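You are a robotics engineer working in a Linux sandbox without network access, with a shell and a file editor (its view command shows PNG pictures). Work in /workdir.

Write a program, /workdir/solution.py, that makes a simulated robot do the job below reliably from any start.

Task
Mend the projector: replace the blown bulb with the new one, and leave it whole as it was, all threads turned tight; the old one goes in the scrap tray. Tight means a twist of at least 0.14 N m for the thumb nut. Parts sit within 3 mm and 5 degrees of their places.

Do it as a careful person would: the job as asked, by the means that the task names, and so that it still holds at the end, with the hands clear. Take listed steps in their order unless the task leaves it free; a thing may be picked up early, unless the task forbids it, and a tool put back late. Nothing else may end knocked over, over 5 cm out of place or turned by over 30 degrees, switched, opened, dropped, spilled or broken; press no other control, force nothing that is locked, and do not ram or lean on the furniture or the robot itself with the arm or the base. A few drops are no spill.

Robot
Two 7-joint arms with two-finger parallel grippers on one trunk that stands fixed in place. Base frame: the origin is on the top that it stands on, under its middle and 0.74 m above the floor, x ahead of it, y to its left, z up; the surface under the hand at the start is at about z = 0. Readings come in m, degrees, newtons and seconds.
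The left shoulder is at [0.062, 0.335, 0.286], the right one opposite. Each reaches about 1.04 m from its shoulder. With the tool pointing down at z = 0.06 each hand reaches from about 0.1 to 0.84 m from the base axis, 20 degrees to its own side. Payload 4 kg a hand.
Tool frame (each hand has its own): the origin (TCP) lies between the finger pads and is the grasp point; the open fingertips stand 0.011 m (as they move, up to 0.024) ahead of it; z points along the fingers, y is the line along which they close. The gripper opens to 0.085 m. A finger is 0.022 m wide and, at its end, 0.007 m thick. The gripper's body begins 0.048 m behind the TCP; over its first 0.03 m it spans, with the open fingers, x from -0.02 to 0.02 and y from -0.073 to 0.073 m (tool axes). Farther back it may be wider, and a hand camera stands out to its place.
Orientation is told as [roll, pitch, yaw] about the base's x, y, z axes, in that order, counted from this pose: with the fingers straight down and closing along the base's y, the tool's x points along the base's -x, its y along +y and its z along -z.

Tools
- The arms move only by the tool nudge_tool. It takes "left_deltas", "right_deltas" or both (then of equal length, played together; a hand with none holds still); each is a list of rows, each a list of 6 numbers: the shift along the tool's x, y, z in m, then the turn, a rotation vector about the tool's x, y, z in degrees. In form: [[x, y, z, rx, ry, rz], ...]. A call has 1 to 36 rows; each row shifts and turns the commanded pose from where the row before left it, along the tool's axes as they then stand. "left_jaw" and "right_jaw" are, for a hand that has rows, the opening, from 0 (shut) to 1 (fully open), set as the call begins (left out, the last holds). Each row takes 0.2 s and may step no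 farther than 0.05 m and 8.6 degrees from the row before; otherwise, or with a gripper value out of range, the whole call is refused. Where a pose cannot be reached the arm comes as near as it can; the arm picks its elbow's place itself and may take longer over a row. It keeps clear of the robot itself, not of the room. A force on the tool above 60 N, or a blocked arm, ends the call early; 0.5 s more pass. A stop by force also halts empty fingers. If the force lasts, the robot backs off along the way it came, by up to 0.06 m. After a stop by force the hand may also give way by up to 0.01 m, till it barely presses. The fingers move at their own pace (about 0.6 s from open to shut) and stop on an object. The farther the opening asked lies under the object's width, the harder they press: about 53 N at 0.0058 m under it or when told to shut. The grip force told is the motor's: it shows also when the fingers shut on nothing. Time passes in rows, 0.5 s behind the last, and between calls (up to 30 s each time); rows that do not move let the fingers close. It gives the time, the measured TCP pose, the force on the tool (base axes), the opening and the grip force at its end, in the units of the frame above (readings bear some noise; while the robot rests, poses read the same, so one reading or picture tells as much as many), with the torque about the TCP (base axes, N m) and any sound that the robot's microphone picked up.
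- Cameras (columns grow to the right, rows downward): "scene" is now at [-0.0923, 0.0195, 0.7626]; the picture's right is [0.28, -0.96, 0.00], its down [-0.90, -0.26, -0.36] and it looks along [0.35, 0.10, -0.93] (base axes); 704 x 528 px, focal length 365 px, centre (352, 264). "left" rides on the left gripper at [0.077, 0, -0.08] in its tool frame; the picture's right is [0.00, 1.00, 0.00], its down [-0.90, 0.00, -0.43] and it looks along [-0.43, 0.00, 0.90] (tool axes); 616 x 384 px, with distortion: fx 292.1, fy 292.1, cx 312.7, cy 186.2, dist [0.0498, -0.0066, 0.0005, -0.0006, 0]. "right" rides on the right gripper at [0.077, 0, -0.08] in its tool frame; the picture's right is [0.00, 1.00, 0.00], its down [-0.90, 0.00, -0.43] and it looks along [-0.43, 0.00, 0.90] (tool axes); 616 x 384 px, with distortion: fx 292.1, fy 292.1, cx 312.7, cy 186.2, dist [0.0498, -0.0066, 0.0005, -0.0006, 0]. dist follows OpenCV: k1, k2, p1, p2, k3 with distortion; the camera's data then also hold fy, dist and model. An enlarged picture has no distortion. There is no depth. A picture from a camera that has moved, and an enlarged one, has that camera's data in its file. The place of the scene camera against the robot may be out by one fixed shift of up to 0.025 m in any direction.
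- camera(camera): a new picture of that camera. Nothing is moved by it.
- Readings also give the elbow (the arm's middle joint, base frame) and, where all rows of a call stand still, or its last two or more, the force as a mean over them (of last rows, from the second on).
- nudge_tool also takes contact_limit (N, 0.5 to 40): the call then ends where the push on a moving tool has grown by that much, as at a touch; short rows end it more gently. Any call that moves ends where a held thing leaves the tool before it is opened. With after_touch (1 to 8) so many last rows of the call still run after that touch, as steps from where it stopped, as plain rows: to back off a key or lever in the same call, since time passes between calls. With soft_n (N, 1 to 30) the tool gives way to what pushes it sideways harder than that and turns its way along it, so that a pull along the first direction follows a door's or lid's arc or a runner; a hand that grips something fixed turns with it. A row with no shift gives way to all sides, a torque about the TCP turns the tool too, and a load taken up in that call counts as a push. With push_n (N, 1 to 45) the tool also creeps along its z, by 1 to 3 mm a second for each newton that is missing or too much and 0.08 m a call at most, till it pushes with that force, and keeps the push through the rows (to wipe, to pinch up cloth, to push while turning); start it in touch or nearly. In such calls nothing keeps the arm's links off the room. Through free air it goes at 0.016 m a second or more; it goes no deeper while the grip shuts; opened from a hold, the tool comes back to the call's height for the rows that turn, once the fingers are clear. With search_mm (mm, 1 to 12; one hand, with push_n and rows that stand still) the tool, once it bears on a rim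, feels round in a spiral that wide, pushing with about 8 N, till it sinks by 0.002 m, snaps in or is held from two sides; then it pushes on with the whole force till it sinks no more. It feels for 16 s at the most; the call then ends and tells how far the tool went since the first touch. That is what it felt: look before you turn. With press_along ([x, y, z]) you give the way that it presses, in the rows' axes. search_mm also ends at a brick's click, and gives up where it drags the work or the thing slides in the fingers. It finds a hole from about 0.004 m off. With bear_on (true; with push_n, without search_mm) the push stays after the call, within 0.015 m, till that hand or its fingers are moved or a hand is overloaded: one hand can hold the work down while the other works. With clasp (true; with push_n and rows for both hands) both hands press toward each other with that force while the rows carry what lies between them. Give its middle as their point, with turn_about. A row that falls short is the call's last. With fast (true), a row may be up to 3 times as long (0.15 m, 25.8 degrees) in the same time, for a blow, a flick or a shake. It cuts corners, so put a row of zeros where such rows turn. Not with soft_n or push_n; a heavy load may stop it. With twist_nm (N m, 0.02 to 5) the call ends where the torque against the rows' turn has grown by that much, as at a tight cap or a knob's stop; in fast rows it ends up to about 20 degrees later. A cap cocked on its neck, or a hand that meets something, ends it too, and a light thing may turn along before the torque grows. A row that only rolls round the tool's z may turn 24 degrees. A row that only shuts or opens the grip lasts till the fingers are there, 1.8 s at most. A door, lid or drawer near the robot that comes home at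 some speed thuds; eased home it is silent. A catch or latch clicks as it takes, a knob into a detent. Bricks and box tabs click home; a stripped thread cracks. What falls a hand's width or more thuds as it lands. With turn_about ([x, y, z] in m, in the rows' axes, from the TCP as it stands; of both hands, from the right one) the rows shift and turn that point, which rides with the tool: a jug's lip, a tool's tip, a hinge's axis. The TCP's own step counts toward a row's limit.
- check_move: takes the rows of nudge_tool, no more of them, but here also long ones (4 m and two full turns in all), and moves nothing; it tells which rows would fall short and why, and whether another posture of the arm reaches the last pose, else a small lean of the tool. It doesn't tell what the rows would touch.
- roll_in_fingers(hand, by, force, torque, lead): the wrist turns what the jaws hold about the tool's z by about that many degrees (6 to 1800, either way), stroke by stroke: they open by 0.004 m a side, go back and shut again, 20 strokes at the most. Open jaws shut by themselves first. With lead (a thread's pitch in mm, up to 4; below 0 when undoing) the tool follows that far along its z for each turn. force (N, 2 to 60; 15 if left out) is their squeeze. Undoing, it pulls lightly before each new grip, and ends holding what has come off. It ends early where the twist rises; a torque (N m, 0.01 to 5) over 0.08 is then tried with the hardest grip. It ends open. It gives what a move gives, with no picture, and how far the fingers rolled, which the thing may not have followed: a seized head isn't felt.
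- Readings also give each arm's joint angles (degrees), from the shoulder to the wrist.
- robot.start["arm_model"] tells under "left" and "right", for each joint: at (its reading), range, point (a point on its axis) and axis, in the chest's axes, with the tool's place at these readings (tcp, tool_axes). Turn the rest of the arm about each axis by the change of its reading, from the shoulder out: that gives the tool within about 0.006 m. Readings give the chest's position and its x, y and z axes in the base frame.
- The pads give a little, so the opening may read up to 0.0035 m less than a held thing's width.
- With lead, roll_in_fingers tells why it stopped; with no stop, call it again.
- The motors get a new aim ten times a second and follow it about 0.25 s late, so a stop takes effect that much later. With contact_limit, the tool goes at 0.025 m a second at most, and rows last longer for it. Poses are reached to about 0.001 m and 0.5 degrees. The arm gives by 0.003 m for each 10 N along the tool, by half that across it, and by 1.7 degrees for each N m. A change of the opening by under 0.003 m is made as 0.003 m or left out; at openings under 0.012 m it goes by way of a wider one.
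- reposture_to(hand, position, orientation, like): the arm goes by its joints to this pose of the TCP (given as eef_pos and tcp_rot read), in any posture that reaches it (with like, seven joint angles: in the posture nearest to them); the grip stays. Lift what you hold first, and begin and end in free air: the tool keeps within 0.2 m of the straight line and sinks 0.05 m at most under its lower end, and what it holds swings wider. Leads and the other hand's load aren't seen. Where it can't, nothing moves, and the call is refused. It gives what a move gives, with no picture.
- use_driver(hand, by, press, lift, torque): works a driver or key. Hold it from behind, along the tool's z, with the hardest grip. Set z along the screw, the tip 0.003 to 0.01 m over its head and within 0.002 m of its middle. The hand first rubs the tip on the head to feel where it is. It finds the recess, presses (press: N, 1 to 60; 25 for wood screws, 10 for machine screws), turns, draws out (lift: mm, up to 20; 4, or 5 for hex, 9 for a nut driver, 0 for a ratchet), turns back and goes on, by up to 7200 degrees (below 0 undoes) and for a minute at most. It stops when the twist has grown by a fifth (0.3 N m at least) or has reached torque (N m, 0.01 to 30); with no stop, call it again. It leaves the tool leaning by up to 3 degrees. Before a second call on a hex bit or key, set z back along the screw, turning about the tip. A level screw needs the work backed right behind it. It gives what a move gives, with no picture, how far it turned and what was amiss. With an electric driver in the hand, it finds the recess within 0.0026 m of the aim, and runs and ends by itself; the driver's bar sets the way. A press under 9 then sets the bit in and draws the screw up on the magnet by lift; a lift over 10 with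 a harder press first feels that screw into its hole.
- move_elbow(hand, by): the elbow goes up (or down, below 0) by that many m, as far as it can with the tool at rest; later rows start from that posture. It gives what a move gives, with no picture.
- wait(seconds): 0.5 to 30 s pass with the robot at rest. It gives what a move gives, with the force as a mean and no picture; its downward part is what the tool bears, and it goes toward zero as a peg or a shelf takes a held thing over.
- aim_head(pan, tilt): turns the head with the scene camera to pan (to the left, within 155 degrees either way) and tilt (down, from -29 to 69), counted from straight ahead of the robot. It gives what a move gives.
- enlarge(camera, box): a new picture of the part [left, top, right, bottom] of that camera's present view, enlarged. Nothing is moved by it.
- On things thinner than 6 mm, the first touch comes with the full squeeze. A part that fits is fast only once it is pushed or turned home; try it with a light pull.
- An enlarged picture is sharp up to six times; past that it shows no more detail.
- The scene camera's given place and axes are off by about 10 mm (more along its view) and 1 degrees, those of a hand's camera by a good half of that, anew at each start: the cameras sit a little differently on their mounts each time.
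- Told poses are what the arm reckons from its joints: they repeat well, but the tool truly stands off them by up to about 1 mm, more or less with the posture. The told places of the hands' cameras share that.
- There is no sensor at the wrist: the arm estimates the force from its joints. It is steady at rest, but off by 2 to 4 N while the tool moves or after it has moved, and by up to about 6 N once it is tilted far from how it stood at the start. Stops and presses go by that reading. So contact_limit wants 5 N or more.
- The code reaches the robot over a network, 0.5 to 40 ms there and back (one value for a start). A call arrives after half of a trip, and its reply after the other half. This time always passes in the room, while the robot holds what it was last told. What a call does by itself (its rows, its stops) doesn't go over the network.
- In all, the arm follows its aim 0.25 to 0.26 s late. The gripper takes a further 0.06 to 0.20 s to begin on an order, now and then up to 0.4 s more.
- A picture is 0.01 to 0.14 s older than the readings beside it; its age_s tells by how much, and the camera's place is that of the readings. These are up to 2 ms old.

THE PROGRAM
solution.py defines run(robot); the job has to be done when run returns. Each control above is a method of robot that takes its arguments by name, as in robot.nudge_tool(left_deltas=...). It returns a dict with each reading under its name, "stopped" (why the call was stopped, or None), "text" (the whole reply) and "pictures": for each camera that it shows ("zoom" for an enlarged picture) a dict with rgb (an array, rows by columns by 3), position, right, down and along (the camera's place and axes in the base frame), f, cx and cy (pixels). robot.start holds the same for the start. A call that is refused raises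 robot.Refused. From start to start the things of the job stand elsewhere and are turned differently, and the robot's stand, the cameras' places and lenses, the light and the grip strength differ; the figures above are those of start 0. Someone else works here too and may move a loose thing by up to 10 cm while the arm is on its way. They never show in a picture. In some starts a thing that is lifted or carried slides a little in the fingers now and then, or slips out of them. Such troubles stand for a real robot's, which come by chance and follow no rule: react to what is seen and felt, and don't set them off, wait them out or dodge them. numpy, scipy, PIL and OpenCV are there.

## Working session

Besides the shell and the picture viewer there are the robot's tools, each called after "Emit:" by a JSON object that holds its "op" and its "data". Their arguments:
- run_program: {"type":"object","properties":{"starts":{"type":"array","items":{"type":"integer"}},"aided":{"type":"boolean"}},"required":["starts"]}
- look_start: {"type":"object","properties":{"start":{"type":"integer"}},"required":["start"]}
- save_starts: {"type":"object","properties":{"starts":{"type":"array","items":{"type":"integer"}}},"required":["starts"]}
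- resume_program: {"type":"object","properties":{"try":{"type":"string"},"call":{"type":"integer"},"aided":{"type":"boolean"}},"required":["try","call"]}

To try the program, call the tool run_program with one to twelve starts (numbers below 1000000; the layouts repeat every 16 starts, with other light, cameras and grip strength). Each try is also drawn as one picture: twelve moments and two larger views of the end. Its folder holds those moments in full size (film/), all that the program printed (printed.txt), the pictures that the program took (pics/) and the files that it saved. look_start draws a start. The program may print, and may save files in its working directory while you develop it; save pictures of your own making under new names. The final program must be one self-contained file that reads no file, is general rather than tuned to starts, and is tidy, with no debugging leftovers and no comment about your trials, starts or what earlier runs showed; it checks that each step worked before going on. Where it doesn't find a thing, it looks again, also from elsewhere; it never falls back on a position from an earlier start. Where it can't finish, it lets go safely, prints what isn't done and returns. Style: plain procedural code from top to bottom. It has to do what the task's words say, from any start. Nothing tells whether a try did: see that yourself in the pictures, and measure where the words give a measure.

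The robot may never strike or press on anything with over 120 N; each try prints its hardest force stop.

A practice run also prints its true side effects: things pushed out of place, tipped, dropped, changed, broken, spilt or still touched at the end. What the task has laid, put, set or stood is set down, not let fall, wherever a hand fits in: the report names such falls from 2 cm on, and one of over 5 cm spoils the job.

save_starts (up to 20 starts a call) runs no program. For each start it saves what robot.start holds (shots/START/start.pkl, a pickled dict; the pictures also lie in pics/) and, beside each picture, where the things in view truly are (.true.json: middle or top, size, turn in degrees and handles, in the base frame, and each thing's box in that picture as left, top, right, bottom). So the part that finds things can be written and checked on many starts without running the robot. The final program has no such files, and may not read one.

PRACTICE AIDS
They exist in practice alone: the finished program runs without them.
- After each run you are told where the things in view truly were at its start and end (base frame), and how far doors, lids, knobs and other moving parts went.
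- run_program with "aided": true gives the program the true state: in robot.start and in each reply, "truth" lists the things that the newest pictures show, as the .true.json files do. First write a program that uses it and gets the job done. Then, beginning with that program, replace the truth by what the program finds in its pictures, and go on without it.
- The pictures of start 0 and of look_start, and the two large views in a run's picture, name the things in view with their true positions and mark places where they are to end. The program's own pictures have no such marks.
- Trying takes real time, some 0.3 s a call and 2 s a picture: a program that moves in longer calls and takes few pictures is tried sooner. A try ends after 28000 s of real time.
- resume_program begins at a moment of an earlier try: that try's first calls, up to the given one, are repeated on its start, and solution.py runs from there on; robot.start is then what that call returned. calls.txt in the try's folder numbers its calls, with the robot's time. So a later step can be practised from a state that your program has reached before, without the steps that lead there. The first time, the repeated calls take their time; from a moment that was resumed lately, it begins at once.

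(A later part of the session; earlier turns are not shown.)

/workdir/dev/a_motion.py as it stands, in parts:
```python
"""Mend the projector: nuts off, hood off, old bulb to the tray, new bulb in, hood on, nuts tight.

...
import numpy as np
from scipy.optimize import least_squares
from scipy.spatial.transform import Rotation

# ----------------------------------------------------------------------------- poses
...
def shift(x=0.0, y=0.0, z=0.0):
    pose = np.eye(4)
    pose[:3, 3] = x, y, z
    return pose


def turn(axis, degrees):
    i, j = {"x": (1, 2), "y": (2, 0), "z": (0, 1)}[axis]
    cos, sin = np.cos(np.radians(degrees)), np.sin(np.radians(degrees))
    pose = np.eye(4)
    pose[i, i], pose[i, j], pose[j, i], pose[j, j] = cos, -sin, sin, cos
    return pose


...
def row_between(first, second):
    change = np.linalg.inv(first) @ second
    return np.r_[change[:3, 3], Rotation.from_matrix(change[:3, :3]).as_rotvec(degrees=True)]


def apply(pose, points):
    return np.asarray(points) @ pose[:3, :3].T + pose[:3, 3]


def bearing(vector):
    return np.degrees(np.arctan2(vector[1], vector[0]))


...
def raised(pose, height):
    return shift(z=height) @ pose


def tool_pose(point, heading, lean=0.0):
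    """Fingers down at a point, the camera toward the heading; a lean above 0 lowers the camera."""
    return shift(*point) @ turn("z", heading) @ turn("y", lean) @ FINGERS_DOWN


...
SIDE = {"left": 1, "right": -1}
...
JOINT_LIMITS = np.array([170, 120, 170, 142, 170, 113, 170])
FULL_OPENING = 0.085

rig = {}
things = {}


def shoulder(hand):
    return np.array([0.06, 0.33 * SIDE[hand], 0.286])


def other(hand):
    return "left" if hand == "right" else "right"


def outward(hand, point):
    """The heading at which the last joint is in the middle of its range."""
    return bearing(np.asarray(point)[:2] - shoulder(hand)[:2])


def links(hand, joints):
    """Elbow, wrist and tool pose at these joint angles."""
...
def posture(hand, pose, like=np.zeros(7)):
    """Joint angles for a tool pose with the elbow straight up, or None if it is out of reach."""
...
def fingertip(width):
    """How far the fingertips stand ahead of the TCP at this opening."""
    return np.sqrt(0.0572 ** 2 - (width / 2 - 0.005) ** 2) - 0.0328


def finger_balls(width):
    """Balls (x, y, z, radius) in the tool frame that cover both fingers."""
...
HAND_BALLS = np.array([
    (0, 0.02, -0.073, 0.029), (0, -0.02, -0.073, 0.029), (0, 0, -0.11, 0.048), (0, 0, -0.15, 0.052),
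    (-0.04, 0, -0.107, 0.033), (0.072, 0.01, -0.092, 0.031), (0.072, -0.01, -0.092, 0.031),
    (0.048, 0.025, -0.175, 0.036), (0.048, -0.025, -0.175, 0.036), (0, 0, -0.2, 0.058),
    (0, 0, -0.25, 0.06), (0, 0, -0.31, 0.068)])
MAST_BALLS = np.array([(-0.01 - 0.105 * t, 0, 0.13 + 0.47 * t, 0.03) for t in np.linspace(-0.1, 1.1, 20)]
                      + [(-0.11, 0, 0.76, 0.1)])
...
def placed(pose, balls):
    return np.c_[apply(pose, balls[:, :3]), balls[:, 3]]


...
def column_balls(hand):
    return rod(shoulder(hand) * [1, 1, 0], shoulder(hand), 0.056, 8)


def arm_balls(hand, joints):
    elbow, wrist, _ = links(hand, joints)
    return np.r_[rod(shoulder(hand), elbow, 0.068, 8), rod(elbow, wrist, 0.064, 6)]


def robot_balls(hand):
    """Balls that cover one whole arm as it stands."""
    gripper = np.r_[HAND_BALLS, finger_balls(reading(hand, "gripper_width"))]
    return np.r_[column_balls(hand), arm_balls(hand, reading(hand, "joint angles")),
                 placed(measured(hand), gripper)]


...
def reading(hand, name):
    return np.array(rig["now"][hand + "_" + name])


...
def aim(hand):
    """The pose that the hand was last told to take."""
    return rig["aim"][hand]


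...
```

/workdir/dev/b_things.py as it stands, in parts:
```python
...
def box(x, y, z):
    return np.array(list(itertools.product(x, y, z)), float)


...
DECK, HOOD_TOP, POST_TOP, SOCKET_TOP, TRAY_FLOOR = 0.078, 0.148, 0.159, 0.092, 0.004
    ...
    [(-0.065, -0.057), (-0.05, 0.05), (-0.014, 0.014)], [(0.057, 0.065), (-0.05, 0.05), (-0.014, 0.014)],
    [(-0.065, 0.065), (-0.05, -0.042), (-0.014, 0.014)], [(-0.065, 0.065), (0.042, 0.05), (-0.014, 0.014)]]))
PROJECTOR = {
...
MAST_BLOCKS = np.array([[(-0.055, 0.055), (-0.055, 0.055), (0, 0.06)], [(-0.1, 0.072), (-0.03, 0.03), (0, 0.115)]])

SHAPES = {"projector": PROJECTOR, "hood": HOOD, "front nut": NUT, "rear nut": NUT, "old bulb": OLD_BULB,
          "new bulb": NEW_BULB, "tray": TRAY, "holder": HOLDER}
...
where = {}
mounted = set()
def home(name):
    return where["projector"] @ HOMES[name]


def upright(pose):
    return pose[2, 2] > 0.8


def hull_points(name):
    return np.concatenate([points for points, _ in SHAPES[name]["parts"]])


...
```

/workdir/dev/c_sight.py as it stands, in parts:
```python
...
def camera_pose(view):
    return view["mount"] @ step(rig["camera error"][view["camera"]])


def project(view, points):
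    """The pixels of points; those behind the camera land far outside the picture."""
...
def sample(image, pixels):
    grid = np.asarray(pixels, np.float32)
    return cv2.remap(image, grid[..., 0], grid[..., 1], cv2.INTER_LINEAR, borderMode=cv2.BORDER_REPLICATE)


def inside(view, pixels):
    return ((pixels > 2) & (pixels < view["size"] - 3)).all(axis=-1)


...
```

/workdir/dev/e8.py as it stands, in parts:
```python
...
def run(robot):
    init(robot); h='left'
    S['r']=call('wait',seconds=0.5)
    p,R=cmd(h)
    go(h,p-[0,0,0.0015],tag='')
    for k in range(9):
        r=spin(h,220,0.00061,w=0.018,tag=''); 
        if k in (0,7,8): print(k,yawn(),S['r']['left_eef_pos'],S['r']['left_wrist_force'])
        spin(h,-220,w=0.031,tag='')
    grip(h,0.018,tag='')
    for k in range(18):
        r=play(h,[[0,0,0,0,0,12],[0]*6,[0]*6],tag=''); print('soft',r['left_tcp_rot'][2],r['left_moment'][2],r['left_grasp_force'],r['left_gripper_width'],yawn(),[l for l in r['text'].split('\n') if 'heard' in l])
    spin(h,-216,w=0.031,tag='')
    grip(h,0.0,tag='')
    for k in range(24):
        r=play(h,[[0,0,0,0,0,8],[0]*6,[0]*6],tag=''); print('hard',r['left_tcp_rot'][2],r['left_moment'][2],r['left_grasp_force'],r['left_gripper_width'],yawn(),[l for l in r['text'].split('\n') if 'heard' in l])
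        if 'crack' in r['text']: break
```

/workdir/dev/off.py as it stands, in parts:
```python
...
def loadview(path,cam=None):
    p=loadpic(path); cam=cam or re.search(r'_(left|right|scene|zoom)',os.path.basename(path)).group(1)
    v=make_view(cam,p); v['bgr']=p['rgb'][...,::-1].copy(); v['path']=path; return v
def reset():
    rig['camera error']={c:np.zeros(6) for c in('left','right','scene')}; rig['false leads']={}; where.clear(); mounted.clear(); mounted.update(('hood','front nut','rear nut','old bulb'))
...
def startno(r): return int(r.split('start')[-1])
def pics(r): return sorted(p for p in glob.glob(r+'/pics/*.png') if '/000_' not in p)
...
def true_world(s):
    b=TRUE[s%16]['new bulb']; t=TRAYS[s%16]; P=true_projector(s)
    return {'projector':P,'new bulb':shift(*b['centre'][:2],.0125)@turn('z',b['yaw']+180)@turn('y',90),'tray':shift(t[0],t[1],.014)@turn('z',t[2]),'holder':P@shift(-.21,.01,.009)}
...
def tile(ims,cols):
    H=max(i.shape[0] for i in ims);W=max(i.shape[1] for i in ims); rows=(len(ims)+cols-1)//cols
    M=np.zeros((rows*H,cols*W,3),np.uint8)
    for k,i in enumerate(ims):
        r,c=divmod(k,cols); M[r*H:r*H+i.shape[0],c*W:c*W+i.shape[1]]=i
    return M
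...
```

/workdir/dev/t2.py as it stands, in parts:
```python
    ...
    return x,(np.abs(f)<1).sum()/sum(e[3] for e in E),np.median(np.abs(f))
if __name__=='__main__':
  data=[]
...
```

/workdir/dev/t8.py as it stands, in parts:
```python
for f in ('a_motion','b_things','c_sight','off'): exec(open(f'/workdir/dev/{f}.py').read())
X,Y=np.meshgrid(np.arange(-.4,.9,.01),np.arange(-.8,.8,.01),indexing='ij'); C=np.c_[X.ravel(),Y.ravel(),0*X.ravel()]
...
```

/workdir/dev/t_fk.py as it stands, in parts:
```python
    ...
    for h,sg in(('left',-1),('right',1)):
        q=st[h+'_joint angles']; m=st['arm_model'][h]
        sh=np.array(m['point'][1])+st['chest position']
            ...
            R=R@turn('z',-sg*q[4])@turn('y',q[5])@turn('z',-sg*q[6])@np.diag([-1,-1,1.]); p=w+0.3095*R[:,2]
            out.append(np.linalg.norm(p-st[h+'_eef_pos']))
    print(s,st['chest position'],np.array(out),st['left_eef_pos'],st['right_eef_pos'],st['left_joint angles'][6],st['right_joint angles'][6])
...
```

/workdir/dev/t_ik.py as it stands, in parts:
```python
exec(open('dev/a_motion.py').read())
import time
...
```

```bash
cd /workdir && python3 - <<'E'
import re
s=open('dev/a_motion.py').read()
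s=s.replace("rig = {}\nthings = {}\n","rig = {}\n")
s=s.replace("from scipy.optimize import least_squares\n","from scipy.optimize import least_squares\nfrom scipy.spatial.distance import cdist\n")
open('dev/a_motion.py','w').write(s)
s=open('dev/b_things.py').read()
s=s.replace("""[(-0.065, 0.065), (0.042, 0.05), (-0.014, 0.014)]]))""","""[(-0.065, 0.065), (0.042, 0.05), (-0.014, 0.014)],
    [(-0.065, 0.065), (-0.05, 0.05), (-0.014, TRAY_FLOOR - 0.014)]]))""")
open('dev/b_things.py','w').write(s)
E
cat > dev/d_plan.py <<'E'
# ----------------------------------------------------------------------------- the room
# Whatever is neither bare wood nor a known thing counts as an obstacle: a wall if it is very wide,
# otherwise something as tall as a stand-up leaflet.

CELL, MAP_CORNER, MAP_SIZE = 0.01, np.array([-0.9, -1.1]), (200, 220)
CELLS = np.dstack([np.indices(MAP_SIZE).transpose(1, 2, 0) * CELL + MAP_CORNER, np.zeros(MAP_SIZE)])
WALL_HEIGHT, CLUTTER_HEIGHT = 2.0, 0.28

room = {}


def cover(name, pitch):
    """Balls in a thing's own frame that cover it."""
    points = np.concatenate([box(*[np.linspace(low, high, int(np.ceil((high - low) / pitch)) + 1)
                                   for low, high in block]) for block in SHAPES[name]["blocks"]])
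    return np.c_[points, np.full(len(points), 0.6 * pitch)]


def in_sight(view, points):
    """Which points a picture shows, with neither the robot nor a known thing in front of them."""
    balls = np.concatenate([MAST_BALLS, robot_balls("left"), robot_balls("right")]
                           + [placed(pose, cover(name, 0.03)) for name, pose in where.items()])
    eye = camera_pose(view)[:3, 3]
    rays = (points - eye) / np.linalg.norm(points - eye, axis=1, keepdims=True)
    shown = inside(view, project(view, points))
    for ball in balls:
        beyond = ((ball[:3] - eye) ** 2).sum() - ball[3] ** 2
        if beyond > 0:
            shown &= rays @ (ball[:3] - eye) < np.sqrt(beyond)
    return shown


def wooden(view, points):
    pixels = project(view, points.reshape(-1, 3)).reshape(*points.shape[:2], 2)
    return sample(view["masks"]["wood"].astype(np.float32), pixels) > 0.5


def distance_map(cells):
    return cv2.distanceTransform((~cells).astype(np.uint8), cv2.DIST_L2, 5) * CELL


def wide_parts(cells, radius):
    return distance_map(distance_map(~cells) > radius) <= radius


def map_room(views):
    """Map the room from pictures taken with the robot as it stands, the scene camera's first."""
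    seen = np.array([in_sight(view, CELLS.reshape(-1, 3)).reshape(MAP_SIZE) for view in views])
    wood = np.array([wooden(view, CELLS) for view in views])
    bare = (seen & wood).any(axis=0)
    clutter = np.where(seen[0], ~wood[0], seen.any(axis=0) & ~bare)
    room["free"] = distance_map(~bare)
    room["obstacles"] = [(WALL_HEIGHT, distance_map(wide_parts(~bare, 0.3))),
                         (CLUTTER_HEIGHT, distance_map(wide_parts(clutter, 0.035)))]


def on_map(layer, points):
    i, j = np.clip(((points[:, :2] - MAP_CORNER) / CELL).round(), 0, np.array(MAP_SIZE) - 1).astype(int).T
    return layer[i, j]


# ----------------------------------------------------------------------------- keeping clear

HOVER = 0.06


def rest_pose(hand):
    """High up and out of the other arm's way, with the camera looking down on the table."""
    return tool_pose([0.42, 0.33 * SIDE[hand], 0.6], 0, -20)


def gripper_balls(width):
    return np.r_[HAND_BALLS + [0, 0, 0, 0.003], finger_balls(width)]


def surroundings(hand, without=None):
    """The boxes and balls that a hand has to keep clear of while the other one is at rest."""
    frames, halves = [], []
    standing = [(pose, SHAPES[name]["blocks"]) for name, pose in where.items() if name != without]
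    for pose, blocks in standing + [(np.eye(4), MAST_BLOCKS)]:
        frames += [np.linalg.inv(pose @ shift(*block.mean(axis=1)))[:3] for block in blocks]
        halves += [np.ptp(block, axis=1) / 2 for block in blocks]
    idle = other(hand)
    balls = np.r_[MAST_BALLS, column_balls(idle), arm_balls(idle, posture(idle, rest_pose(idle))),
                  placed(rest_pose(idle), gripper_balls(FULL_OPENING))]
    return {"hand": hand, "frames": np.concatenate(frames), "halves": np.concatenate(halves),
            "balls": balls + [0, 0, 0, 0.012], "column": column_balls(hand) + [0, 0, 0, 0.012]}


def gaps(around, joints, gear):
    """The room left about each ball of an arm and of the gear that rides with its tool."""
    hand = around["hand"]
    tool, arm = placed(links(hand, joints)[2], gear), arm_balls(hand, joints)
    balls = np.r_[tool, arm[2:]]
    middles = balls[:, :3]
    local = middles @ around["frames"][:, :3].T + around["frames"][:, 3]
    beyond = np.maximum(np.abs(local) - around["halves"], 0).reshape(len(balls), -1, 3)
    left = [middles[:, 2], np.sqrt((beyond ** 2).sum(axis=2).min(axis=1)),
            (cdist(middles, around["balls"][:, :3]) - around["balls"][:, 3]).min(axis=1)]
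    left += [np.hypot(on_map(layer, middles), np.maximum(middles[:, 2] - height, 0))
             for height, layer in room.get("obstacles", ())]
    own = np.r_[around["column"], arm[:6]]
    to_itself = (cdist(tool[:, :3], own[:, :3]) - own[:, 3]).min(axis=1)
    left.append(np.r_[to_itself, np.ones(len(arm) - 2)])
    return np.min(left, axis=0) - balls[:, 3]


def effort(around, pose, gear, lift=HOVER):
    """How cramped it is to come straight down to a pose; infinite if that can't be done."""
    if any(np.abs(row_between(pose, tried) / [0.02, 0.02, 0.02, 10, 10, 10]).max() < 1
           for tried in rig["failed poses"][around["hand"]]):
        return np.inf
    total, before = 0.0, None
    for height in (0, lift / 2, lift):
        joints = posture(around["hand"], raised(pose, height), np.zeros(7) if before is None else before)
        if joints is None or (before is not None and np.abs(joints - before).max() > 30):
            return np.inf
        left = gaps(around, joints, gear)
        if left.min() < 0:
            return np.inf
        total += 0.03 * np.exp(-left / 0.012).sum() + np.exp((np.abs(joints) - JOINT_LIMITS) / 8).sum() / 3
        before = joints
    return total


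def route(hand, goal, gear, without):
    """The lowest clear way to a pose: straight up, across by the joints, straight down.
    Gives the joint angles at the start and end of the crossing, or None."""
    around = surroundings(hand, without)
    start, now = aim(hand), reading(hand, "joint angles")
    for margin, height in itertools.product((0.015, 0.004), np.arange(0.05, 0.56, 0.04)):
        first = posture(hand, raised(start, max(0, height - start[2, 3])), now)
        last = posture(hand, raised(goal, max(0, height - goal[2, 3])), posture(hand, goal))
        if first is None or last is None:
            continue
        steps = int(np.abs(last - first).max() / 3) + 2
        if all(gaps(around, joints, gear).min() > margin for joints in np.linspace(first, last, steps)):
            return first, last
    return None


# ----------------------------------------------------------------------------- grips and places


def grips(name):
    """The ways to take a thing, as its lean, the tool's pose and the thing's pose in the tool frame."""
    shape, pose = SHAPES[name], where[name]
    tip = fingertip(shape["width"])
    if upright(pose):
        yaws = range(0, 360, 15) if shape["round"] else bearing(pose[:3, 0]) + np.array([0, 180])
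        leans = (0, 15, -15, 30, -30) if shape["half"][2] > 0.01 else (0,)
        for heading, lean in itertools.product(yaws, leans):
            tool = tool_pose(apply(pose, [0, 0, shape["pinch"]]), heading, lean) @ shift(z=0.012 - tip)
            frame = shift(*pose[:3, 3]) @ turn("z", heading) if shape["round"] else pose
            yield lean, tool, np.linalg.inv(tool) @ frame
        return
    for way, lean in itertools.product((1, -1), range(-60, 61, 15)):
        sin, cos = np.sin(np.radians(lean)), np.cos(np.radians(lean))
        along = max(shape["waist"] - 0.011 * way * sin, 0.0115 - shape["half"][2])
        past = (shape["half"][0] - 0.003 - 0.011 * abs(sin)) / cos
        tool = tool_pose(apply(pose, [0, 0, along]), bearing(way * pose[:3, 2]), lean) @ shift(z=past - tip)
        yield lean, tool, np.linalg.inv(tool) @ pose


def lift_for(name):
    return 0.09 if name == "hood" else HOVER


def best_goal(around, name, hold, goals, bound=np.inf):
    """The cheapest of the goals (cost, pose of the thing) for a thing held in this way."""
    gear, to_tool, best = gripper_balls(SHAPES[name]["opening"]), np.linalg.inv(hold), (bound, None)
    for extra, goal in goals:
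        if extra >= best[0]:
            break
        tool = goal @ to_tool
        if tool[2, 2] < -0.2:
            best = min(best, (extra + effort(around, tool, gear, lift_for(name)), goal), key=lambda x: x[0])
    return best


def plan(name, goals):
    """The hand and grip with which a thing is best taken to one of the goals."""
    gear, options = gripper_balls(SHAPES[name]["opening"]), {}
    around = {hand: surroundings(hand, name) for hand in SIDE}
    for hand, (lean, tool, hold) in itertools.product(SIDE, grips(name)):
        cost = (effort(around[hand], tool, gear, lift_for(name)) + 0.2 * (hand != rig["hand"])
                + abs(lean) / (40 if upright(where[name]) else 200))
        kind = (hand, tuple(hold.round(3).ravel()))
        if cost < options.get(kind, (np.inf,))[0]:
            options[kind] = (cost, hand, tool, hold)
    bound, best = np.inf, None
    for cost, hand, tool, hold in sorted(options.values(), key=lambda option: option[0]):
        rest, goal = best_goal(around[hand], name, hold, goals, bound - cost)
        if goal is not None:
            bound, best = cost + rest, (hand, tool, hold)
    if best is None:
        raise RuntimeError("no hand has room to move the " + name)
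    return best


def laid_on(name, spots, tilts):
    """Goals for a thing on spots (cost, x, y) at tilts (cost, angle from upright), the cheapest first."""
    goals = []
    for (tilt_cost, tilt), yaw in itertools.product(tilts, range(0, 360, 20)):
        attitude = turn("z", yaw) @ turn("y", tilt)
        low = apply(attitude, hull_points(name))[:, 2].min()
        goals += [(cost + tilt_cost, shift(x, y, level - low) @ attitude) for cost, x, y, level in spots]
    return sorted(goals, key=lambda goal: goal[0])


def table_spots(name):
    """Bare spots with room for a thing, among or close by those that are known to stand on the table."""
    feet = [apply(where["projector"], hull_points("projector"))] + [[shoulder(hand)] for hand in SIDE]
    feet += [[where[thing][:3, 3]] for thing in ("tray", "holder") if thing in where]
    hull = cv2.convexHull(np.concatenate(feet)[:, :2].astype(np.float32))
    radius = np.hypot(*SHAPES[name]["half"][:2])
    points = CELLS[::3, ::3][room["free"][::3, ::3] > radius + 0.01]
    outside = np.array([max(0, -cv2.pointPolygonTest(hull, point[:2].tolist(), True)) for point in points])
    loose = [placed(pose, cover(thing, 0.02))[:, :2] for thing, pose in where.items()
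             if thing not in mounted | {name, "projector"}] + [[spot[:2]] for spot in rig["bad spots"]]
    apart = cdist(points[:, :2], np.concatenate(loose + [[(9, 9)]])).min(axis=1) - radius
    way = np.linalg.norm(points[:, :2] - where["projector"][:2, 3], axis=1)
    costs = 6 * outside + 3 * np.exp(-apart / 0.035) + 2 * way
    fitting = (outside < 0.09) & (apart > 0.035)
    return [(cost, *point) for cost, point in zip(costs[fitting] - costs.min(), points[fitting])]


def to_table(name):
    """Goals from which a thing can be taken back to the projector: upright, or failing that lying."""
    spots, usable = table_spots(name), []
    gear, pinch = gripper_balls(SHAPES[name]["opening"]), SHAPES[name]["half"][2] + SHAPES[name]["pinch"]
    above = shift(z=0.012 - fingertip(SHAPES[name]["width"]))
    hands = [surroundings(hand, name) for hand in serving_hands(name)]
    for cost, x, y, level in spots:
        again = min((effort(around, tool_pose((x, y, pinch), heading) @ above, gear)
                     for around in hands for heading in range(0, 360, 60)), default=np.inf)
        if again < np.inf:
            usable.append((cost + again / 2, x, y, level))
    goals = laid_on(name, usable, [(0, 0)])
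    if not upright(where[name]):
        roomy = [(cost + 10 - 30 * on_map(room["free"], np.array([(x, y)]))[0], x, y, level)
                 for cost, x, y, level in spots]
        goals += laid_on(name, roomy, [(20, 90)])
    return goals


def serving_hands(name):
    """The hands that reach a part's place on the projector."""
    point = apply(home(name), [0, 0, SHAPES[name]["pinch"] + fingertip(SHAPES[name]["width"]) - 0.012])
    return [hand for hand in SIDE if posture(hand, tool_pose(point, outward(hand, point))) is not None]


def to_tray(name):
    middle = (0, *where["tray"][:2, 3], TRAY_FLOOR)
    return laid_on(name, [middle], [(0, 90), (0.5, 75), (1.5, 60), (4, 45), (8, 0)])


def to_projector(name):
    return [(0, home(name) @ turn("z", yaw)) for yaw in range(0, 360, 15 if SHAPES[name]["round"] else 360)]
E
cat > dev/t9.py <<'E'
for f in ('a_motion','b_things','c_sight','d_plan','off'): exec(open(f'/workdir/dev/{f}.py').read())
def fake_now(poses):
    now={}
    for h,p in poses.items():
        now[h+'_eef_pos']=p[:3,3]; now[h+'_tcp_rot']=Rotation.from_matrix(p[:3,:3]@np.diag([-1.,1,-1])).as_euler('xyz',degrees=True)
        now[h+'_gripper_width']=.085; now[h+'_joint angles']=posture(h,p)
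    rig['now']=now; rig['aim']=dict(poses)
def mapimg():
    im=np.zeros(MAP_SIZE+(3,),np.uint8); im[room['free']>0]=(90,140,190); im[room['obstacles'][1][1]==0]=(255,255,255); im[room['obstacles'][0][1]==0]=(128,128,128)
    return im
def desc(t): 
    return '(%.2f,%.2f) h%4.0f l%3.0f'%(t[0,3],t[1,3],bearing(np.cross(t[:3,1],[0,0,-1])),np.degrees(np.arcsin(-t[2,0])))
def setup(r):
    reset(); s=startno(r); where.update(true_world(s)); rig.update({'failed poses':{h:[] for h in SIDE},'bad spots':[],'hand':None})
    for n in mounted: where[n]=home(n)
    fake_now({h:tool_pose([.34,.33*SIDE[h],.45],0) for h in SIDE})
    map_room([loadview(p) for p in pics(r)[:3]]); fake_now({h:rest_pose(h) for h in SIDE})
def sim(name,goalf,im=None):
    t=time.time(); goals=goalf(name); t1=time.time()
    try: hand,tool,hold=plan(name,goals)
    except RuntimeError as e: print('   ',name,'FAIL',len(goals)); return False
    ar=surroundings(hand,name); c,goal=best_goal(ar,name,hold,goals); gear=gripper_balls(SHAPES[name]['opening'])
    t2=goal@np.linalg.inv(hold); L=lift_for(name)
    if hand!=rig['hand']: fake_now({h:rest_pose(h) for h in SIDE})
    r1=route(hand,raised(tool,HOVER),gear,None)
    fake_now({hand:raised(tool,L),other(hand):rest_pose(other(hand))})
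    r2=route(hand,raised(t2,L),np.r_[gear,placed(hold,cover(name,.02))],name)
    fake_now({hand:raised(t2,L),other(hand):rest_pose(other(hand))})
    hz=lambda r:'NOROUTE' if r is None else '%.2f'%links(hand,r[1])[2][2,3]
    print('    %-9s %-5s %s e%.2f -> %s e%.2f c%.2f tilt %3.0f n%d routes %s %s  %.1f+%.1fs'%(name,hand,desc(tool),effort(ar,tool,gear),desc(t2),effort(ar,t2,gear),c,np.degrees(np.arccos(goal[2,2])),len(goals)//18,hz(r1),hz(r2),t1-t,time.time()-t1))
    where[name]=goal; mounted.discard(name); rig['hand']=hand
    if goalf is to_projector: mounted.add(name)
    return True
if __name__=='__main__':
  ims=[]
  for r in RUNS:
    if len(sys.argv)>1 and str(startno(r)%16) not in sys.argv[1:]: continue
    setup(r); print(startno(r)%16); im=cv2.resize(mapimg(),None,fx=3,fy=3,interpolation=0)
    for k in range(3):
        if not upright(where['new bulb']): sim('new bulb',to_table)
    for n in('front nut','rear nut','hood'): sim(n,to_table)
    sim('old bulb',to_tray)
    for n,p in where.items():
        px=(apply(p,np.concatenate([box(*b) for b in SHAPES[n]['blocks']]))[:,1::-1]-MAP_CORNER[::-1])/CELL*3+1
        cv2.polylines(im,[cv2.convexHull(px.astype(np.int32))],True,(0,0,255),1)
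    for n in('new bulb','hood','front nut','rear nut'): sim(n,to_projector)
    im=np.ascontiguousarray(im[120:540,100:560][::-1,::-1]); cv2.putText(im,str(startno(r)%16),(5,20),0,.7,(0,255,0),2); ims.append(im)
  cv2.imwrite('/workdir/pics/t9.png',tile(ims,4))
E
time python3 dev/t9.py
```

```text
0
    new bulb FAIL 1818
    new bulb FAIL 1818
    new bulb FAIL 1818
    front nut right (0.13,0.01) h -15 l -0 e0.21 -> (0.03,0.16) h 140 l -0 e0.35 c0.71 tilt   0 n12 routes 0.23 0.13  0.3+0.3s
    rear nut  left  (0.17,-0.08) h -60 l -0 e0.19 -> (0.03,-0.14) h-160 l -0 e0.36 c1.09 tilt   0 n8 routes 0.23 0.17  0.2+0.2s
    hood FAIL 0
    old bulb FAIL 90
    new bulb FAIL 24
    hood      left  (0.15,-0.04) h -90 l -0 e0.12 -> (0.15,-0.04) h -90 l -0 e0.12 c0.10 tilt   0 n0 routes 0.21 0.29  0.0+0.0s
    front nut right (0.03,0.16) h 150 l -0 e0.34 -> (0.13,0.01) h -15 l -0 e0.21 c0.21 tilt   0 n1 routes 0.25 0.23  0.0+0.3s
    rear nut  left  (0.03,-0.14) h-165 l -0 e0.36 -> (0.17,-0.08) h -60 l -0 e0.19 c0.19 tilt   0 n1 routes 0.17 0.23  0.0+0.1s
1
    new bulb  right (0.28,0.12) h 126 l-30 e0.31 -> (-0.03,0.19) h 140 l-30 e0.26 c28.06 tilt  90 n96 routes 0.09 0.21  0.2+0.4s
    new bulb  right (-0.03,0.19) h 140 l-30 e0.26 -> (-0.03,0.19) h 140 l-30 e0.26 c28.06 tilt  90 n96 routes 0.09 0.09  0.2+0.1s
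    new bulb  right (-0.03,0.19) h 140 l-30 e0.26 -> (-0.03,0.19) h 140 l-30 e0.26 c28.06 tilt  90 n96 routes 0.09 0.09  0.2+0.1s
    front nut right (0.17,0.09) h 150 l -0 e0.19 -> (0.30,0.19) h  -0 l -0 e0.23 c0.52 tilt   0 n25 routes 0.23 0.09  0.3+0.4s
    rear nut  right (0.13,0.18) h -30 l -0 e0.29 -> (0.30,0.04) h -20 l -0 e0.27 c0.64 tilt   0 n16 routes 0.23 0.17  0.1+0.2s
    hood      left  (0.15,0.14) h -90 l -0 e0.57 -> (0.00,-0.17) h 140 l -0 e0.15 c0.45 tilt   0 n2 routes 0.21 0.25  0.0+0.2s
    old bulb  right (0.15,0.14) h 105 l-30 e0.49 -> (0.18,-0.18) h  -0 l 45 e0.46 c0.96 tilt  75 n5 routes 0.19 0.29  0.0+0.2s
    new bulb FAIL 24
    hood      left  (0.00,-0.17) h 140 l -0 e0.15 -> (0.15,0.14) h -90 l -0 e0.56 c0.48 tilt   0 n0 routes 0.21 0.25  0.0+0.3s
    front nut right (0.30,0.19) h   0 l -0 e0.23 -> (0.17,0.09) h 150 l -0 e0.19 c0.19 tilt   0 n1 routes 0.09 0.23  0.0+0.1s
    rear nut  right (0.30,0.04) h -15 l -0 e0.27 -> (0.13,0.18) h -30 l -0 e0.29 c0.29 tilt   0 n1 routes 0.17 0.23  0.0+0.1s
2
    new bulb  right (0.30,0.17) h -66 l 30 e0.19 -> (0.29,0.09) h 160 l-60 e0.19 c0.36 tilt   0 n101 routes 0.09 0.17  0.2+0.8s
    front nut right (0.17,0.09) h 150 l -0 e0.19 -> (0.03,0.16) h 180 l -0 e0.44 c0.67 tilt   0 n30 routes 0.25 0.17  0.3+0.3s
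    rear nut  right (0.13,0.18) h -30 l -0 e0.29 -> (0.27,0.25) h  20 l -0 e0.27 c0.64 tilt   0 n17 routes NOROUTE 0.09  0.1+0.3s
    hood      right (0.15,0.14) h  90 l -0 e0.11 -> (0.27,-0.08) h -40 l -0 e0.15 c0.14 tilt   0 n8 routes 0.21 0.29  0.1+0.1s
    old bulb  right (0.15,0.14) h  90 l-15 e0.32 -> (0.08,-0.16) h  20 l 45 e0.58 c2.08 tilt  60 n5 routes 0.21 0.29  0.0+0.2s
    new bulb  right (0.27,0.10) h   0 l -0 e0.14 -> (0.15,0.14) h  90 l -0 e0.32 c0.32 tilt   0 n1 routes 0.25 0.25  0.0+0.2s
    hood      right (0.27,-0.08) h -40 l -0 e0.15 -> (0.15,0.14) h  90 l -0 e0.11 c0.09 tilt   0 n0 routes 0.21 0.29  0.0+0.1s
    front nut right (0.03,0.16) h 180 l -0 e0.43 -> (0.17,0.09) h 150 l -0 e0.19 c0.19 tilt   0 n1 routes 0.21 0.23  0.0+0.1s
    rear nut  right (0.27,0.25) h  30 l -0 e0.27 -> (0.13,0.18) h -30 l -0 e0.29 c0.29 tilt   0 n1 routes 0.09 0.23  0.0+0.1s
3
    new bulb  left  (0.24,-0.21) h-104 l-15 e0.24 -> (-0.02,-0.19) h-140 l-15 e0.28 c27.94 tilt  90 n137 routes 0.29 NOROUTE  0.4+0.8s
    new bulb  left  (-0.02,-0.19) h-140 l-15 e0.28 -> (-0.02,-0.19) h-140 l-15 e0.28 c27.94 tilt  90 n137 routes 0.09 0.09  0.4+0.5s
    new bulb  left  (-0.02,-0.19) h-140 l-15 e0.28 -> (-0.02,-0.19) h-140 l-15 e0.28 c27.94 tilt  90 n137 routes 0.09 0.09  0.4+0.5s
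    front nut left  (0.13,0.01) h -30 l -0 e0.22 -> (0.27,0.01) h   0 l -0 e0.49 c0.73 tilt   0 n25 routes 0.23 0.17  0.4+0.5s
    rear nut  left  (0.17,-0.08) h -30 l -0 e0.19 -> (0.27,-0.14) h 180 l -0 e0.43 c0.91 tilt   0 n20 routes 0.23 0.21  0.3+0.4s
    hood      right (0.15,-0.04) h  90 l -0 e0.18 -> (0.00,0.16) h-160 l -0 e0.14 c0.35 tilt   0 n3 routes 0.33 0.25  0.0+0.2s
    old bulb  right (0.15,-0.04) h -75 l-30 e0.92 -> (0.28,0.28) h -80 l 45 e0.53 c1.03 tilt  75 n5 routes 0.25 0.29  0.0+0.3s
    new bulb FAIL 24
    hood      right (0.00,0.16) h-160 l -0 e0.14 -> (0.15,-0.04) h  90 l -0 e0.16 c0.14 tilt   0 n0 routes NOROUTE 0.25  0.0+0.2s
    front nut right (0.27,0.01) h   0 l -0 e0.47 -> (0.13,0.01) h -15 l -0 e0.21 c0.21 tilt   0 n1 routes 0.13 0.23  0.0+0.1s
    rear nut  left  (0.27,-0.14) h 180 l -0 e0.43 -> (0.17,-0.08) h -30 l -0 e0.19 c0.19 tilt   0 n1 routes 0.29 0.23  0.0+0.2s
4
    new bulb  left  (0.01,-0.15) h -80 l -0 e0.50 -> (0.31,-0.02) h  20 l -0 e0.24 c28.70 tilt  90 n116 routes NOROUTE NOROUTE  0.4+0.7s
    new bulb  right (0.31,-0.02) h  20 l-15 e0.37 -> (-0.03,0.19) h 140 l-15 e0.26 c27.64 tilt  90 n116 routes 0.25 NOROUTE  0.4+1.4s
    new bulb  right (-0.03,0.19) h 140 l-30 e0.22 -> (-0.03,0.19) h 140 l-30 e0.22 c27.60 tilt  90 n116 routes 0.09 0.09  0.4+0.1s
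    front nut right (0.13,0.01) h -15 l -0 e0.21 -> (0.27,-0.02) h   0 l -0 e0.42 c0.61 tilt   0 n30 routes 0.23 0.17  0.4+0.7s
    rear nut  right (0.17,-0.08) h -30 l -0 e0.30 -> (0.27,0.13) h  20 l -0 e0.29 c0.57 tilt   0 n23 routes 0.23 0.17  0.3+0.5s
    hood FAIL 0
    old bulb FAIL 90
    new bulb FAIL 24
    hood      right (0.15,-0.04) h  90 l -0 e0.18 -> (0.15,-0.04) h  90 l -0 e0.18 c0.16 tilt   0 n0 routes 0.21 0.29  0.0+0.0s
    front nut right (0.27,-0.02) h   0 l -0 e0.42 -> (0.13,0.01) h -15 l -0 e0.21 c0.21 tilt   0 n1 routes 0.13 0.23  0.0+0.1s
    rear nut  right (0.27,0.13) h  15 l -0 e0.30 -> (0.17,-0.08) h -30 l -0 e0.30 c0.30 tilt   0 n1 routes 0.17 0.23  0.0+0.1s
5
    new bulb  left  (0.23,0.41) h  51 l 30 e0.34 -> (0.03,-0.17) h  20 l 30 e0.23 c27.44 tilt  90 n126 routes 0.09 0.21  0.2+0.1s
    new bulb  left  (0.02,-0.17) h-160 l-15 e0.24 -> (0.03,-0.17) h-140 l-15 e0.21 c27.42 tilt  90 n126 routes NOROUTE 0.09  0.2+0.3s
    new bulb  left  (0.03,-0.17) h-140 l-15 e0.21 -> (0.03,-0.17) h-140 l-15 e0.21 c27.42 tilt  90 n126 routes 0.09 0.09  0.2+0.1s
    front nut right (0.17,0.09) h 150 l -0 e0.19 -> (0.27,0.13) h  -0 l -0 e0.36 c0.63 tilt   0 n33 routes 0.23 0.17  0.4+1.0s
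    rear nut  right (0.13,0.18) h -30 l -0 e0.29 -> (0.03,0.16) h 180 l -0 e0.45 c0.69 tilt   0 n23 routes 0.23 NOROUTE  0.2+0.3s
    hood FAIL 0
    old bulb FAIL 90
    new bulb FAIL 24
    hood      right (0.15,0.14) h  90 l -0 e0.11 -> (0.15,0.14) h  90 l -0 e0.11 c0.09 tilt   0 n0 routes 0.21 0.29  0.0+0.1s
    front nut right (0.27,0.13) h   0 l -0 e0.36 -> (0.17,0.09) h 150 l -0 e0.19 c0.19 tilt   0 n1 routes 0.13 0.23  0.0+0.1s
    rear nut  right (0.03,0.16) h 180 l -0 e0.45 -> (0.13,0.18) h -30 l -0 e0.29 c0.29 tilt   0 n1 routes 0.17 NOROUTE  0.0+0.1s
6
    new bulb FAIL 2664
    new bulb FAIL 2664
    new bulb FAIL 2664
    front nut right (0.13,0.01) h -15 l -0 e0.21 -> (0.03,0.16) h 140 l -0 e0.35 c0.75 tilt   0 n25 routes 0.23 0.13  0.5+0.5s
    rear nut  right (0.17,-0.08) h -30 l -0 e0.30 -> (0.27,0.13) h  20 l -0 e0.30 c0.86 tilt   0 n21 routes 0.23 0.21  0.4+0.3s
    hood FAIL 0
    old bulb FAIL 90
    new bulb FAIL 24
    hood      right (0.15,-0.04) h  90 l -0 e0.18 -> (0.15,-0.04) h  90 l -0 e0.18 c0.16 tilt   0 n0 routes 0.21 0.29  0.0+0.0s
    front nut right (0.03,0.16) h 150 l -0 e0.34 -> (0.13,0.01) h -15 l -0 e0.21 c0.21 tilt   0 n1 routes 0.17 0.23  0.0+0.1s
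    rear nut  right (0.27,0.13) h  15 l -0 e0.30 -> (0.17,-0.08) h -30 l -0 e0.30 c0.30 tilt   0 n1 routes 0.17 0.23  0.0+0.1s
7
    new bulb  right (0.11,0.14) h  90 l -0 e0.26 -> (0.35,-0.02) h  -0 l -0 e0.22 c28.59 tilt  90 n148 routes 0.09 0.17  0.6+0.5s
    new bulb  right (0.35,-0.02) h  -0 l 15 e0.17 -> (-0.01,0.16) h -20 l 15 e0.24 c28.38 tilt  90 n148 routes 0.09 0.21  0.6+1.2s
    new bulb  right (-0.01,0.16) h -20 l 15 e0.24 -> (-0.01,0.16) h -20 l 15 e0.24 c28.38 tilt  90 n148 routes 0.09 0.09  0.6+0.4s
    front nut right (0.22,-0.06) h -30 l -0 e0.24 -> (0.33,-0.02) h   0 l -0 e0.30 c0.73 tilt   0 n35 routes 0.25 0.13  0.5+0.6s
    rear nut  left  (0.18,0.03) h -30 l -0 e0.24 -> (0.06,-0.14) h 160 l -0 e0.41 c0.72 tilt   0 n27 routes 0.23 0.29  0.4+0.3s
    hood      left  (0.20,-0.01) h -90 l -0 e0.14 -> (0.36,-0.14) h   0 l -0 e0.01 c0.21 tilt   0 n3 routes 0.29 0.29  0.0+0.1s
    old bulb  left  (0.20,-0.00) h -90 l-15 e0.54 -> (0.29,-0.31) h  40 l 45 e0.24 c1.74 tilt  60 n5 routes 0.21 0.25  0.0+0.3s
    new bulb FAIL 24
    hood      left  (0.36,-0.14) h   0 l -0 e0.01 -> (0.20,-0.01) h -90 l -0 e0.12 c0.11 tilt   0 n0 routes 0.13 0.29  0.0+0.1s
    front nut left  (0.33,-0.02) h   0 l -0 e0.29 -> (0.22,-0.06) h -30 l -0 e0.19 c0.19 tilt   0 n1 routes 0.13 0.23  0.0+0.1s
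    rear nut  left  (0.06,-0.14) h-135 l -0 e0.42 -> (0.18,0.03) h -30 l -0 e0.24 c0.24 tilt   0 n1 routes 0.17 0.23  0.0+0.1s
8
    new bulb  right (0.33,0.09) h  33 l 30 e0.27 -> (0.34,0.18) h 140 l-60 e0.11 c0.47 tilt   0 n131 routes 0.09 0.25  0.2+0.5s
    front nut right (0.22,0.14) h -30 l -0 e0.18 -> (0.06,0.16) h   0 l -0 e0.50 c0.76 tilt   0 n30 routes 0.25 0.21  0.4+0.2s
    rear nut  right (0.18,0.23) h   0 l -0 e0.42 -> (0.33,0.01) h -20 l -0 e0.26 c0.86 tilt   0 n14 routes NOROUTE 0.13  0.1+0.2s
    hood      left  (0.20,0.18) h -90 l -0 e0.69 -> (0.03,-0.14) h-120 l -0 e0.08 c0.19 tilt   0 n8 routes 0.21 0.29  0.1+0.4s
    old bulb  right (0.20,0.19) h  90 l-30 e0.41 -> (0.25,-0.15) h  20 l 45 e0.39 c0.89 tilt  75 n5 routes 0.19 0.29  0.0+0.2s
    new bulb  right (0.33,0.19) h   0 l -0 e0.06 -> (0.20,0.19) h  90 l -0 e0.33 c0.33 tilt   0 n1 routes 0.11 0.25  0.0+0.2s
    hood      left  (0.03,-0.14) h-120 l -0 e0.08 -> (0.20,0.18) h -90 l -0 e0.69 c0.59 tilt   0 n0 routes 0.25 0.29  0.0+0.2s
    front nut right (0.06,0.16) h  30 l -0 e0.49 -> (0.22,0.14) h -30 l -0 e0.18 c0.18 tilt   0 n1 routes 0.13 0.23  0.0+0.2s
    rear nut  right (0.33,0.01) h -30 l -0 e0.26 -> (0.18,0.23) h  -0 l -0 e0.42 c0.42 tilt   0 n1 routes 0.13 0.23  0.0+0.1s
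9
    new bulb  left  (0.29,0.31) h -13 l 45 e0.59 -> (0.06,-0.17) h  20 l 45 e0.22 c27.45 tilt  90 n167 routes 0.13 0.25  0.3+0.1s
    new bulb  left  (0.05,-0.17) h  20 l 15 e0.21 -> (0.09,-0.17) h  40 l 15 e0.18 c27.39 tilt  90 n167 routes 0.09 0.09  0.3+0.3s
    new bulb  left  (0.09,-0.17) h  40 l 15 e0.18 -> (0.09,-0.17) h  40 l 15 e0.18 c27.39 tilt  90 n167 routes 0.09 0.09  0.3+0.2s
    front nut right (0.22,0.14) h -30 l -0 e0.18 -> (0.06,0.16) h 160 l -0 e0.38 c0.58 tilt   0 n39 routes 0.23 NOROUTE  0.5+0.7s
    rear nut  right (0.18,0.23) h   0 l -0 e0.42 -> (0.33,0.19) h   0 l -0 e0.28 c0.52 tilt   0 n27 routes NOROUTE 0.13  0.2+0.4s
    hood      right (0.20,0.18) h  90 l -0 e0.11 -> (0.36,0.04) h  -0 l -0 e0.01 c0.02 tilt   0 n4 routes 0.21 0.29  0.1+0.1s
    old bulb  right (0.20,0.19) h  90 l-30 e0.41 -> (0.29,-0.17) h  -0 l 45 e0.39 c0.89 tilt  75 n5 routes 0.21 0.29  0.0+0.2s
    new bulb FAIL 24
    hood      right (0.36,0.04) h  -0 l -0 e0.01 -> (0.20,0.18) h  90 l -0 e0.09 c0.08 tilt   0 n0 routes 0.13 0.29  0.0+0.1s
    front nut right (0.06,0.16) h -15 l -0 e0.40 -> (0.22,0.14) h -30 l -0 e0.18 c0.18 tilt   0 n1 routes 0.09 0.23  0.0+0.1s
    rear nut  right (0.33,0.19) h   0 l -0 e0.28 -> (0.18,0.23) h  -0 l -0 e0.42 c0.42 tilt   0 n1 routes 0.17 0.23  0.0+0.1s
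10
    new bulb FAIL 2430
    new bulb FAIL 2430
    new bulb FAIL 2430
    front nut right (0.22,0.09) h 150 l -0 e0.19 -> (0.33,0.13) h  -0 l -0 e0.28 c0.50 tilt   0 n39 routes 0.23 0.13  0.5+0.5s
    rear nut  right (0.18,0.18) h -15 l -0 e0.20 -> (0.33,0.25) h  20 l -0 e0.24 c0.76 tilt   0 n31 routes 0.23 0.13  0.4+0.4s
    hood      right (0.20,0.14) h  90 l -0 e0.10 -> (0.33,-0.08) h -40 l -0 e0.06 c0.06 tilt   0 n6 routes 0.21 0.29  0.1+0.1s
    old bulb  right (0.20,0.14) h  90 l-15 e0.32 -> (0.14,-0.17) h  20 l 45 e0.34 c1.84 tilt  60 n5 routes 0.21 0.29  0.0+0.2s
    new bulb FAIL 24
    hood      right (0.33,-0.08) h -40 l -0 e0.06 -> (0.20,0.13) h  90 l -0 e0.08 c0.07 tilt   0 n0 routes 0.17 0.29  0.0+0.1s
    front nut right (0.33,0.13) h   0 l -0 e0.28 -> (0.22,0.09) h 150 l -0 e0.19 c0.19 tilt   0 n1 routes 0.13 0.23  0.0+0.1s
    rear nut  right (0.33,0.25) h  15 l -0 e0.24 -> (0.18,0.18) h -15 l -0 e0.20 c0.20 tilt   0 n1 routes 0.09 0.23  0.0+0.1s
11
    new bulb FAIL 1818
    new bulb FAIL 1818
    new bulb FAIL 1818
    front nut right (0.17,0.09) h 150 l -0 e0.19 -> (0.27,0.13) h  -0 l -0 e0.36 c0.54 tilt   0 n35 routes 0.23 0.17  0.4+0.8s
    rear nut  right (0.13,0.18) h -30 l -0 e0.29 -> (0.27,0.25) h  20 l -0 e0.27 c0.59 tilt   0 n22 routes 0.23 0.09  0.2+0.4s
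    hood      right (0.15,0.14) h  90 l -0 e0.11 -> (0.30,-0.05) h -20 l -0 e0.06 c0.06 tilt   0 n6 routes 0.21 0.29  0.1+0.1s
    old bulb  right (0.15,0.14) h 105 l-30 e0.49 -> (0.10,-0.19) h  -0 l 45 e0.78 c1.28 tilt  75 n5 routes 0.21 0.29  0.0+0.2s
    new bulb FAIL 24
    hood      right (0.30,-0.05) h -20 l -0 e0.06 -> (0.15,0.14) h  90 l -0 e0.09 c0.08 tilt   0 n0 routes 0.13 0.29  0.0+0.1s
    front nut right (0.27,0.13) h   0 l -0 e0.36 -> (0.17,0.09) h 150 l -0 e0.19 c0.19 tilt   0 n1 routes 0.13 0.23  0.0+0.1s
    rear nut  right (0.27,0.25) h  30 l -0 e0.27 -> (0.13,0.18) h -30 l -0 e0.29 c0.29 tilt   0 n1 routes 0.09 0.23  0.0+0.1s
12
    new bulb FAIL 2142
    new bulb FAIL 2142
    new bulb FAIL 2142
    front nut left  (0.13,0.01) h -30 l -0 e0.22 -> (0.27,-0.05) h   0 l -0 e0.40 c0.63 tilt   0 n35 routes 0.23 0.17  0.4+0.8s
    rear nut  left  (0.17,-0.08) h -30 l -0 e0.19 -> (0.27,-0.17) h -40 l -0 e0.24 c0.69 tilt   0 n27 routes 0.23 0.09  0.3+0.4s
    hood      right (0.15,-0.04) h  90 l -0 e0.18 -> (0.00,0.16) h-160 l -0 e0.14 c0.21 tilt   0 n2 routes 0.21 0.25  0.0+0.1s
    old bulb  left  (0.15,-0.04) h -90 l-15 e0.44 -> (0.22,0.27) h  40 l 45 e0.47 c1.97 tilt  60 n5 routes 0.19 0.33  0.0+0.2s
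    new bulb FAIL 24
    hood      right (0.00,0.16) h-160 l -0 e0.14 -> (0.15,-0.04) h  90 l -0 e0.16 c0.14 tilt   0 n0 routes 0.13 0.25  0.0+0.2s
    front nut right (0.27,-0.05) h   0 l -0 e0.49 -> (0.13,0.01) h -15 l -0 e0.21 c0.21 tilt   0 n1 routes 0.13 0.23  0.0+0.1s
    rear nut  left  (0.27,-0.17) h -45 l -0 e0.24 -> (0.17,-0.08) h -30 l -0 e0.19 c0.19 tilt   0 n1 routes 0.25 0.23  0.0+0.1s
13
    new bulb  left  (0.28,0.51) h -49 l-60 e0.32 -> (0.34,0.16) h  -0 l 30 e0.05 c0.40 tilt   0 n121 routes 0.13 0.13  0.2+0.5s
    front nut right (0.22,0.14) h -30 l -0 e0.18 -> (0.33,0.28) h   0 l -0 e0.26 c0.98 tilt   0 n28 routes 0.23 0.09  0.4+0.5s
    rear nut  right (0.18,0.23) h   0 l -0 e0.42 -> (0.33,0.01) h -20 l -0 e0.26 c1.06 tilt   0 n13 routes 0.23 0.13  0.2+0.2s
    hood      left  (0.20,0.18) h -90 l -0 e0.69 -> (0.00,-0.17) h 140 l -0 e0.16 c0.24 tilt   0 n4 routes 0.21 NOROUTE  0.0+0.4s
    old bulb  right (0.20,0.19) h  90 l-15 e0.31 -> (0.21,-0.14) h  20 l 45 e0.22 c1.72 tilt  60 n5 routes 0.19 0.29  0.0+0.2s
    new bulb  right (0.33,0.16) h   0 l -0 e0.07 -> (0.20,0.19) h  90 l -0 e0.33 c0.33 tilt   0 n1 routes 0.13 0.25  0.0+0.2s
    hood      left  (0.00,-0.17) h 140 l -0 e0.16 -> (0.20,0.18) h -90 l -0 e0.69 c0.59 tilt   0 n0 routes 0.21 NOROUTE  0.0+0.2s
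    front nut right (0.33,0.28) h  15 l -0 e0.26 -> (0.22,0.14) h -30 l -0 e0.18 c0.18 tilt   0 n1 routes 0.09 0.23  0.0+0.1s
    rear nut  right (0.33,0.01) h -30 l -0 e0.26 -> (0.18,0.23) h  -0 l -0 e0.42 c0.42 tilt   0 n1 routes 0.13 0.23  0.0+0.1s
14
    new bulb  left  (0.28,0.34) h -83 l-60 e0.40 -> (0.28,0.13) h  -0 l 30 e0.07 c0.22 tilt   0 n121 routes 0.13 0.17  0.2+1.1s
    front nut left  (0.17,0.09) h -30 l -0 e0.32 -> (0.06,-0.14) h-140 l -0 e0.27 c0.68 tilt   0 n31 routes 0.23 0.17  0.4+0.4s
    rear nut  right (0.13,0.18) h -30 l -0 e0.29 -> (0.27,0.25) h  20 l -0 e0.27 c0.83 tilt   0 n18 routes 0.23 0.09  0.2+0.4s
    hood      right (0.15,0.14) h  90 l -0 e0.11 -> (0.30,-0.05) h -20 l -0 e0.06 c0.86 tilt   0 n1 routes 0.21 0.29  0.0+0.1s
    old bulb  right (0.15,0.14) h  90 l-15 e0.32 -> (0.25,-0.20) h   0 l 45 e0.25 c1.75 tilt  60 n5 routes 0.21 0.29  0.0+0.2s
    new bulb  right (0.27,0.13) h   0 l -0 e0.11 -> (0.15,0.14) h  90 l -0 e0.32 c0.32 tilt   0 n1 routes 0.17 0.25  0.0+0.2s
    hood      right (0.30,-0.05) h -20 l -0 e0.06 -> (0.15,0.14) h  90 l -0 e0.11 c0.09 tilt   0 n0 routes 0.17 0.29  0.0+0.1s
    front nut left  (0.06,-0.14) h-135 l -0 e0.28 -> (0.17,0.09) h -30 l -0 e0.32 c0.32 tilt   0 n1 routes 0.09 0.23  0.0+0.1s
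    rear nut  right (0.27,0.25) h  30 l -0 e0.27 -> (0.13,0.18) h -30 l -0 e0.29 c0.29 tilt   0 n1 routes 0.09 0.23  0.0+0.1s
15
    new bulb  left  (0.22,-0.21) h-175 l -0 e0.28 -> (0.32,0.07) h-140 l -0 e0.29 c28.14 tilt  90 n129 routes 0.25 0.21  0.5+0.3s
    new bulb  right (0.32,0.06) h  40 l-15 e0.23 -> (-0.02,0.18) h 140 l-15 e0.23 c27.65 tilt  90 n129 routes 0.29 NOROUTE  0.5+1.3s
    new bulb  right (-0.02,0.18) h 140 l-15 e0.23 -> (-0.02,0.18) h 140 l-15 e0.23 c27.65 tilt  90 n129 routes 0.09 0.09  0.5+0.7s
    front nut right (0.13,0.01) h -15 l -0 e0.21 -> (0.27,0.01) h   0 l -0 e0.42 c0.63 tilt   0 n26 routes 0.23 0.17  0.4+0.5s
    rear nut  left  (0.17,-0.08) h -30 l -0 e0.19 -> (0.03,-0.14) h-160 l -0 e0.36 c0.66 tilt   0 n20 routes 0.23 0.17  0.4+0.3s
    hood FAIL 0
    old bulb FAIL 90
    new bulb FAIL 24
    hood      left  (0.15,-0.04) h -90 l -0 e0.12 -> (0.15,-0.04) h -90 l -0 e0.12 c0.10 tilt   0 n0 routes 0.21 0.29  0.0+0.0s
    front nut left  (0.27,0.01) h   0 l -0 e0.43 -> (0.13,0.01) h -30 l -0 e0.22 c0.22 tilt   0 n1 routes 0.13 0.23  0.0+0.1s
    rear nut  left  (0.03,-0.14) h-165 l -0 e0.36 -> (0.17,-0.08) h -30 l -0 e0.19 c0.19 tilt   0 n1 routes 0.13 0.23  0.0+0.1s
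real	1m8.686s
user	1m8.205s
sys	0m0.167s
```

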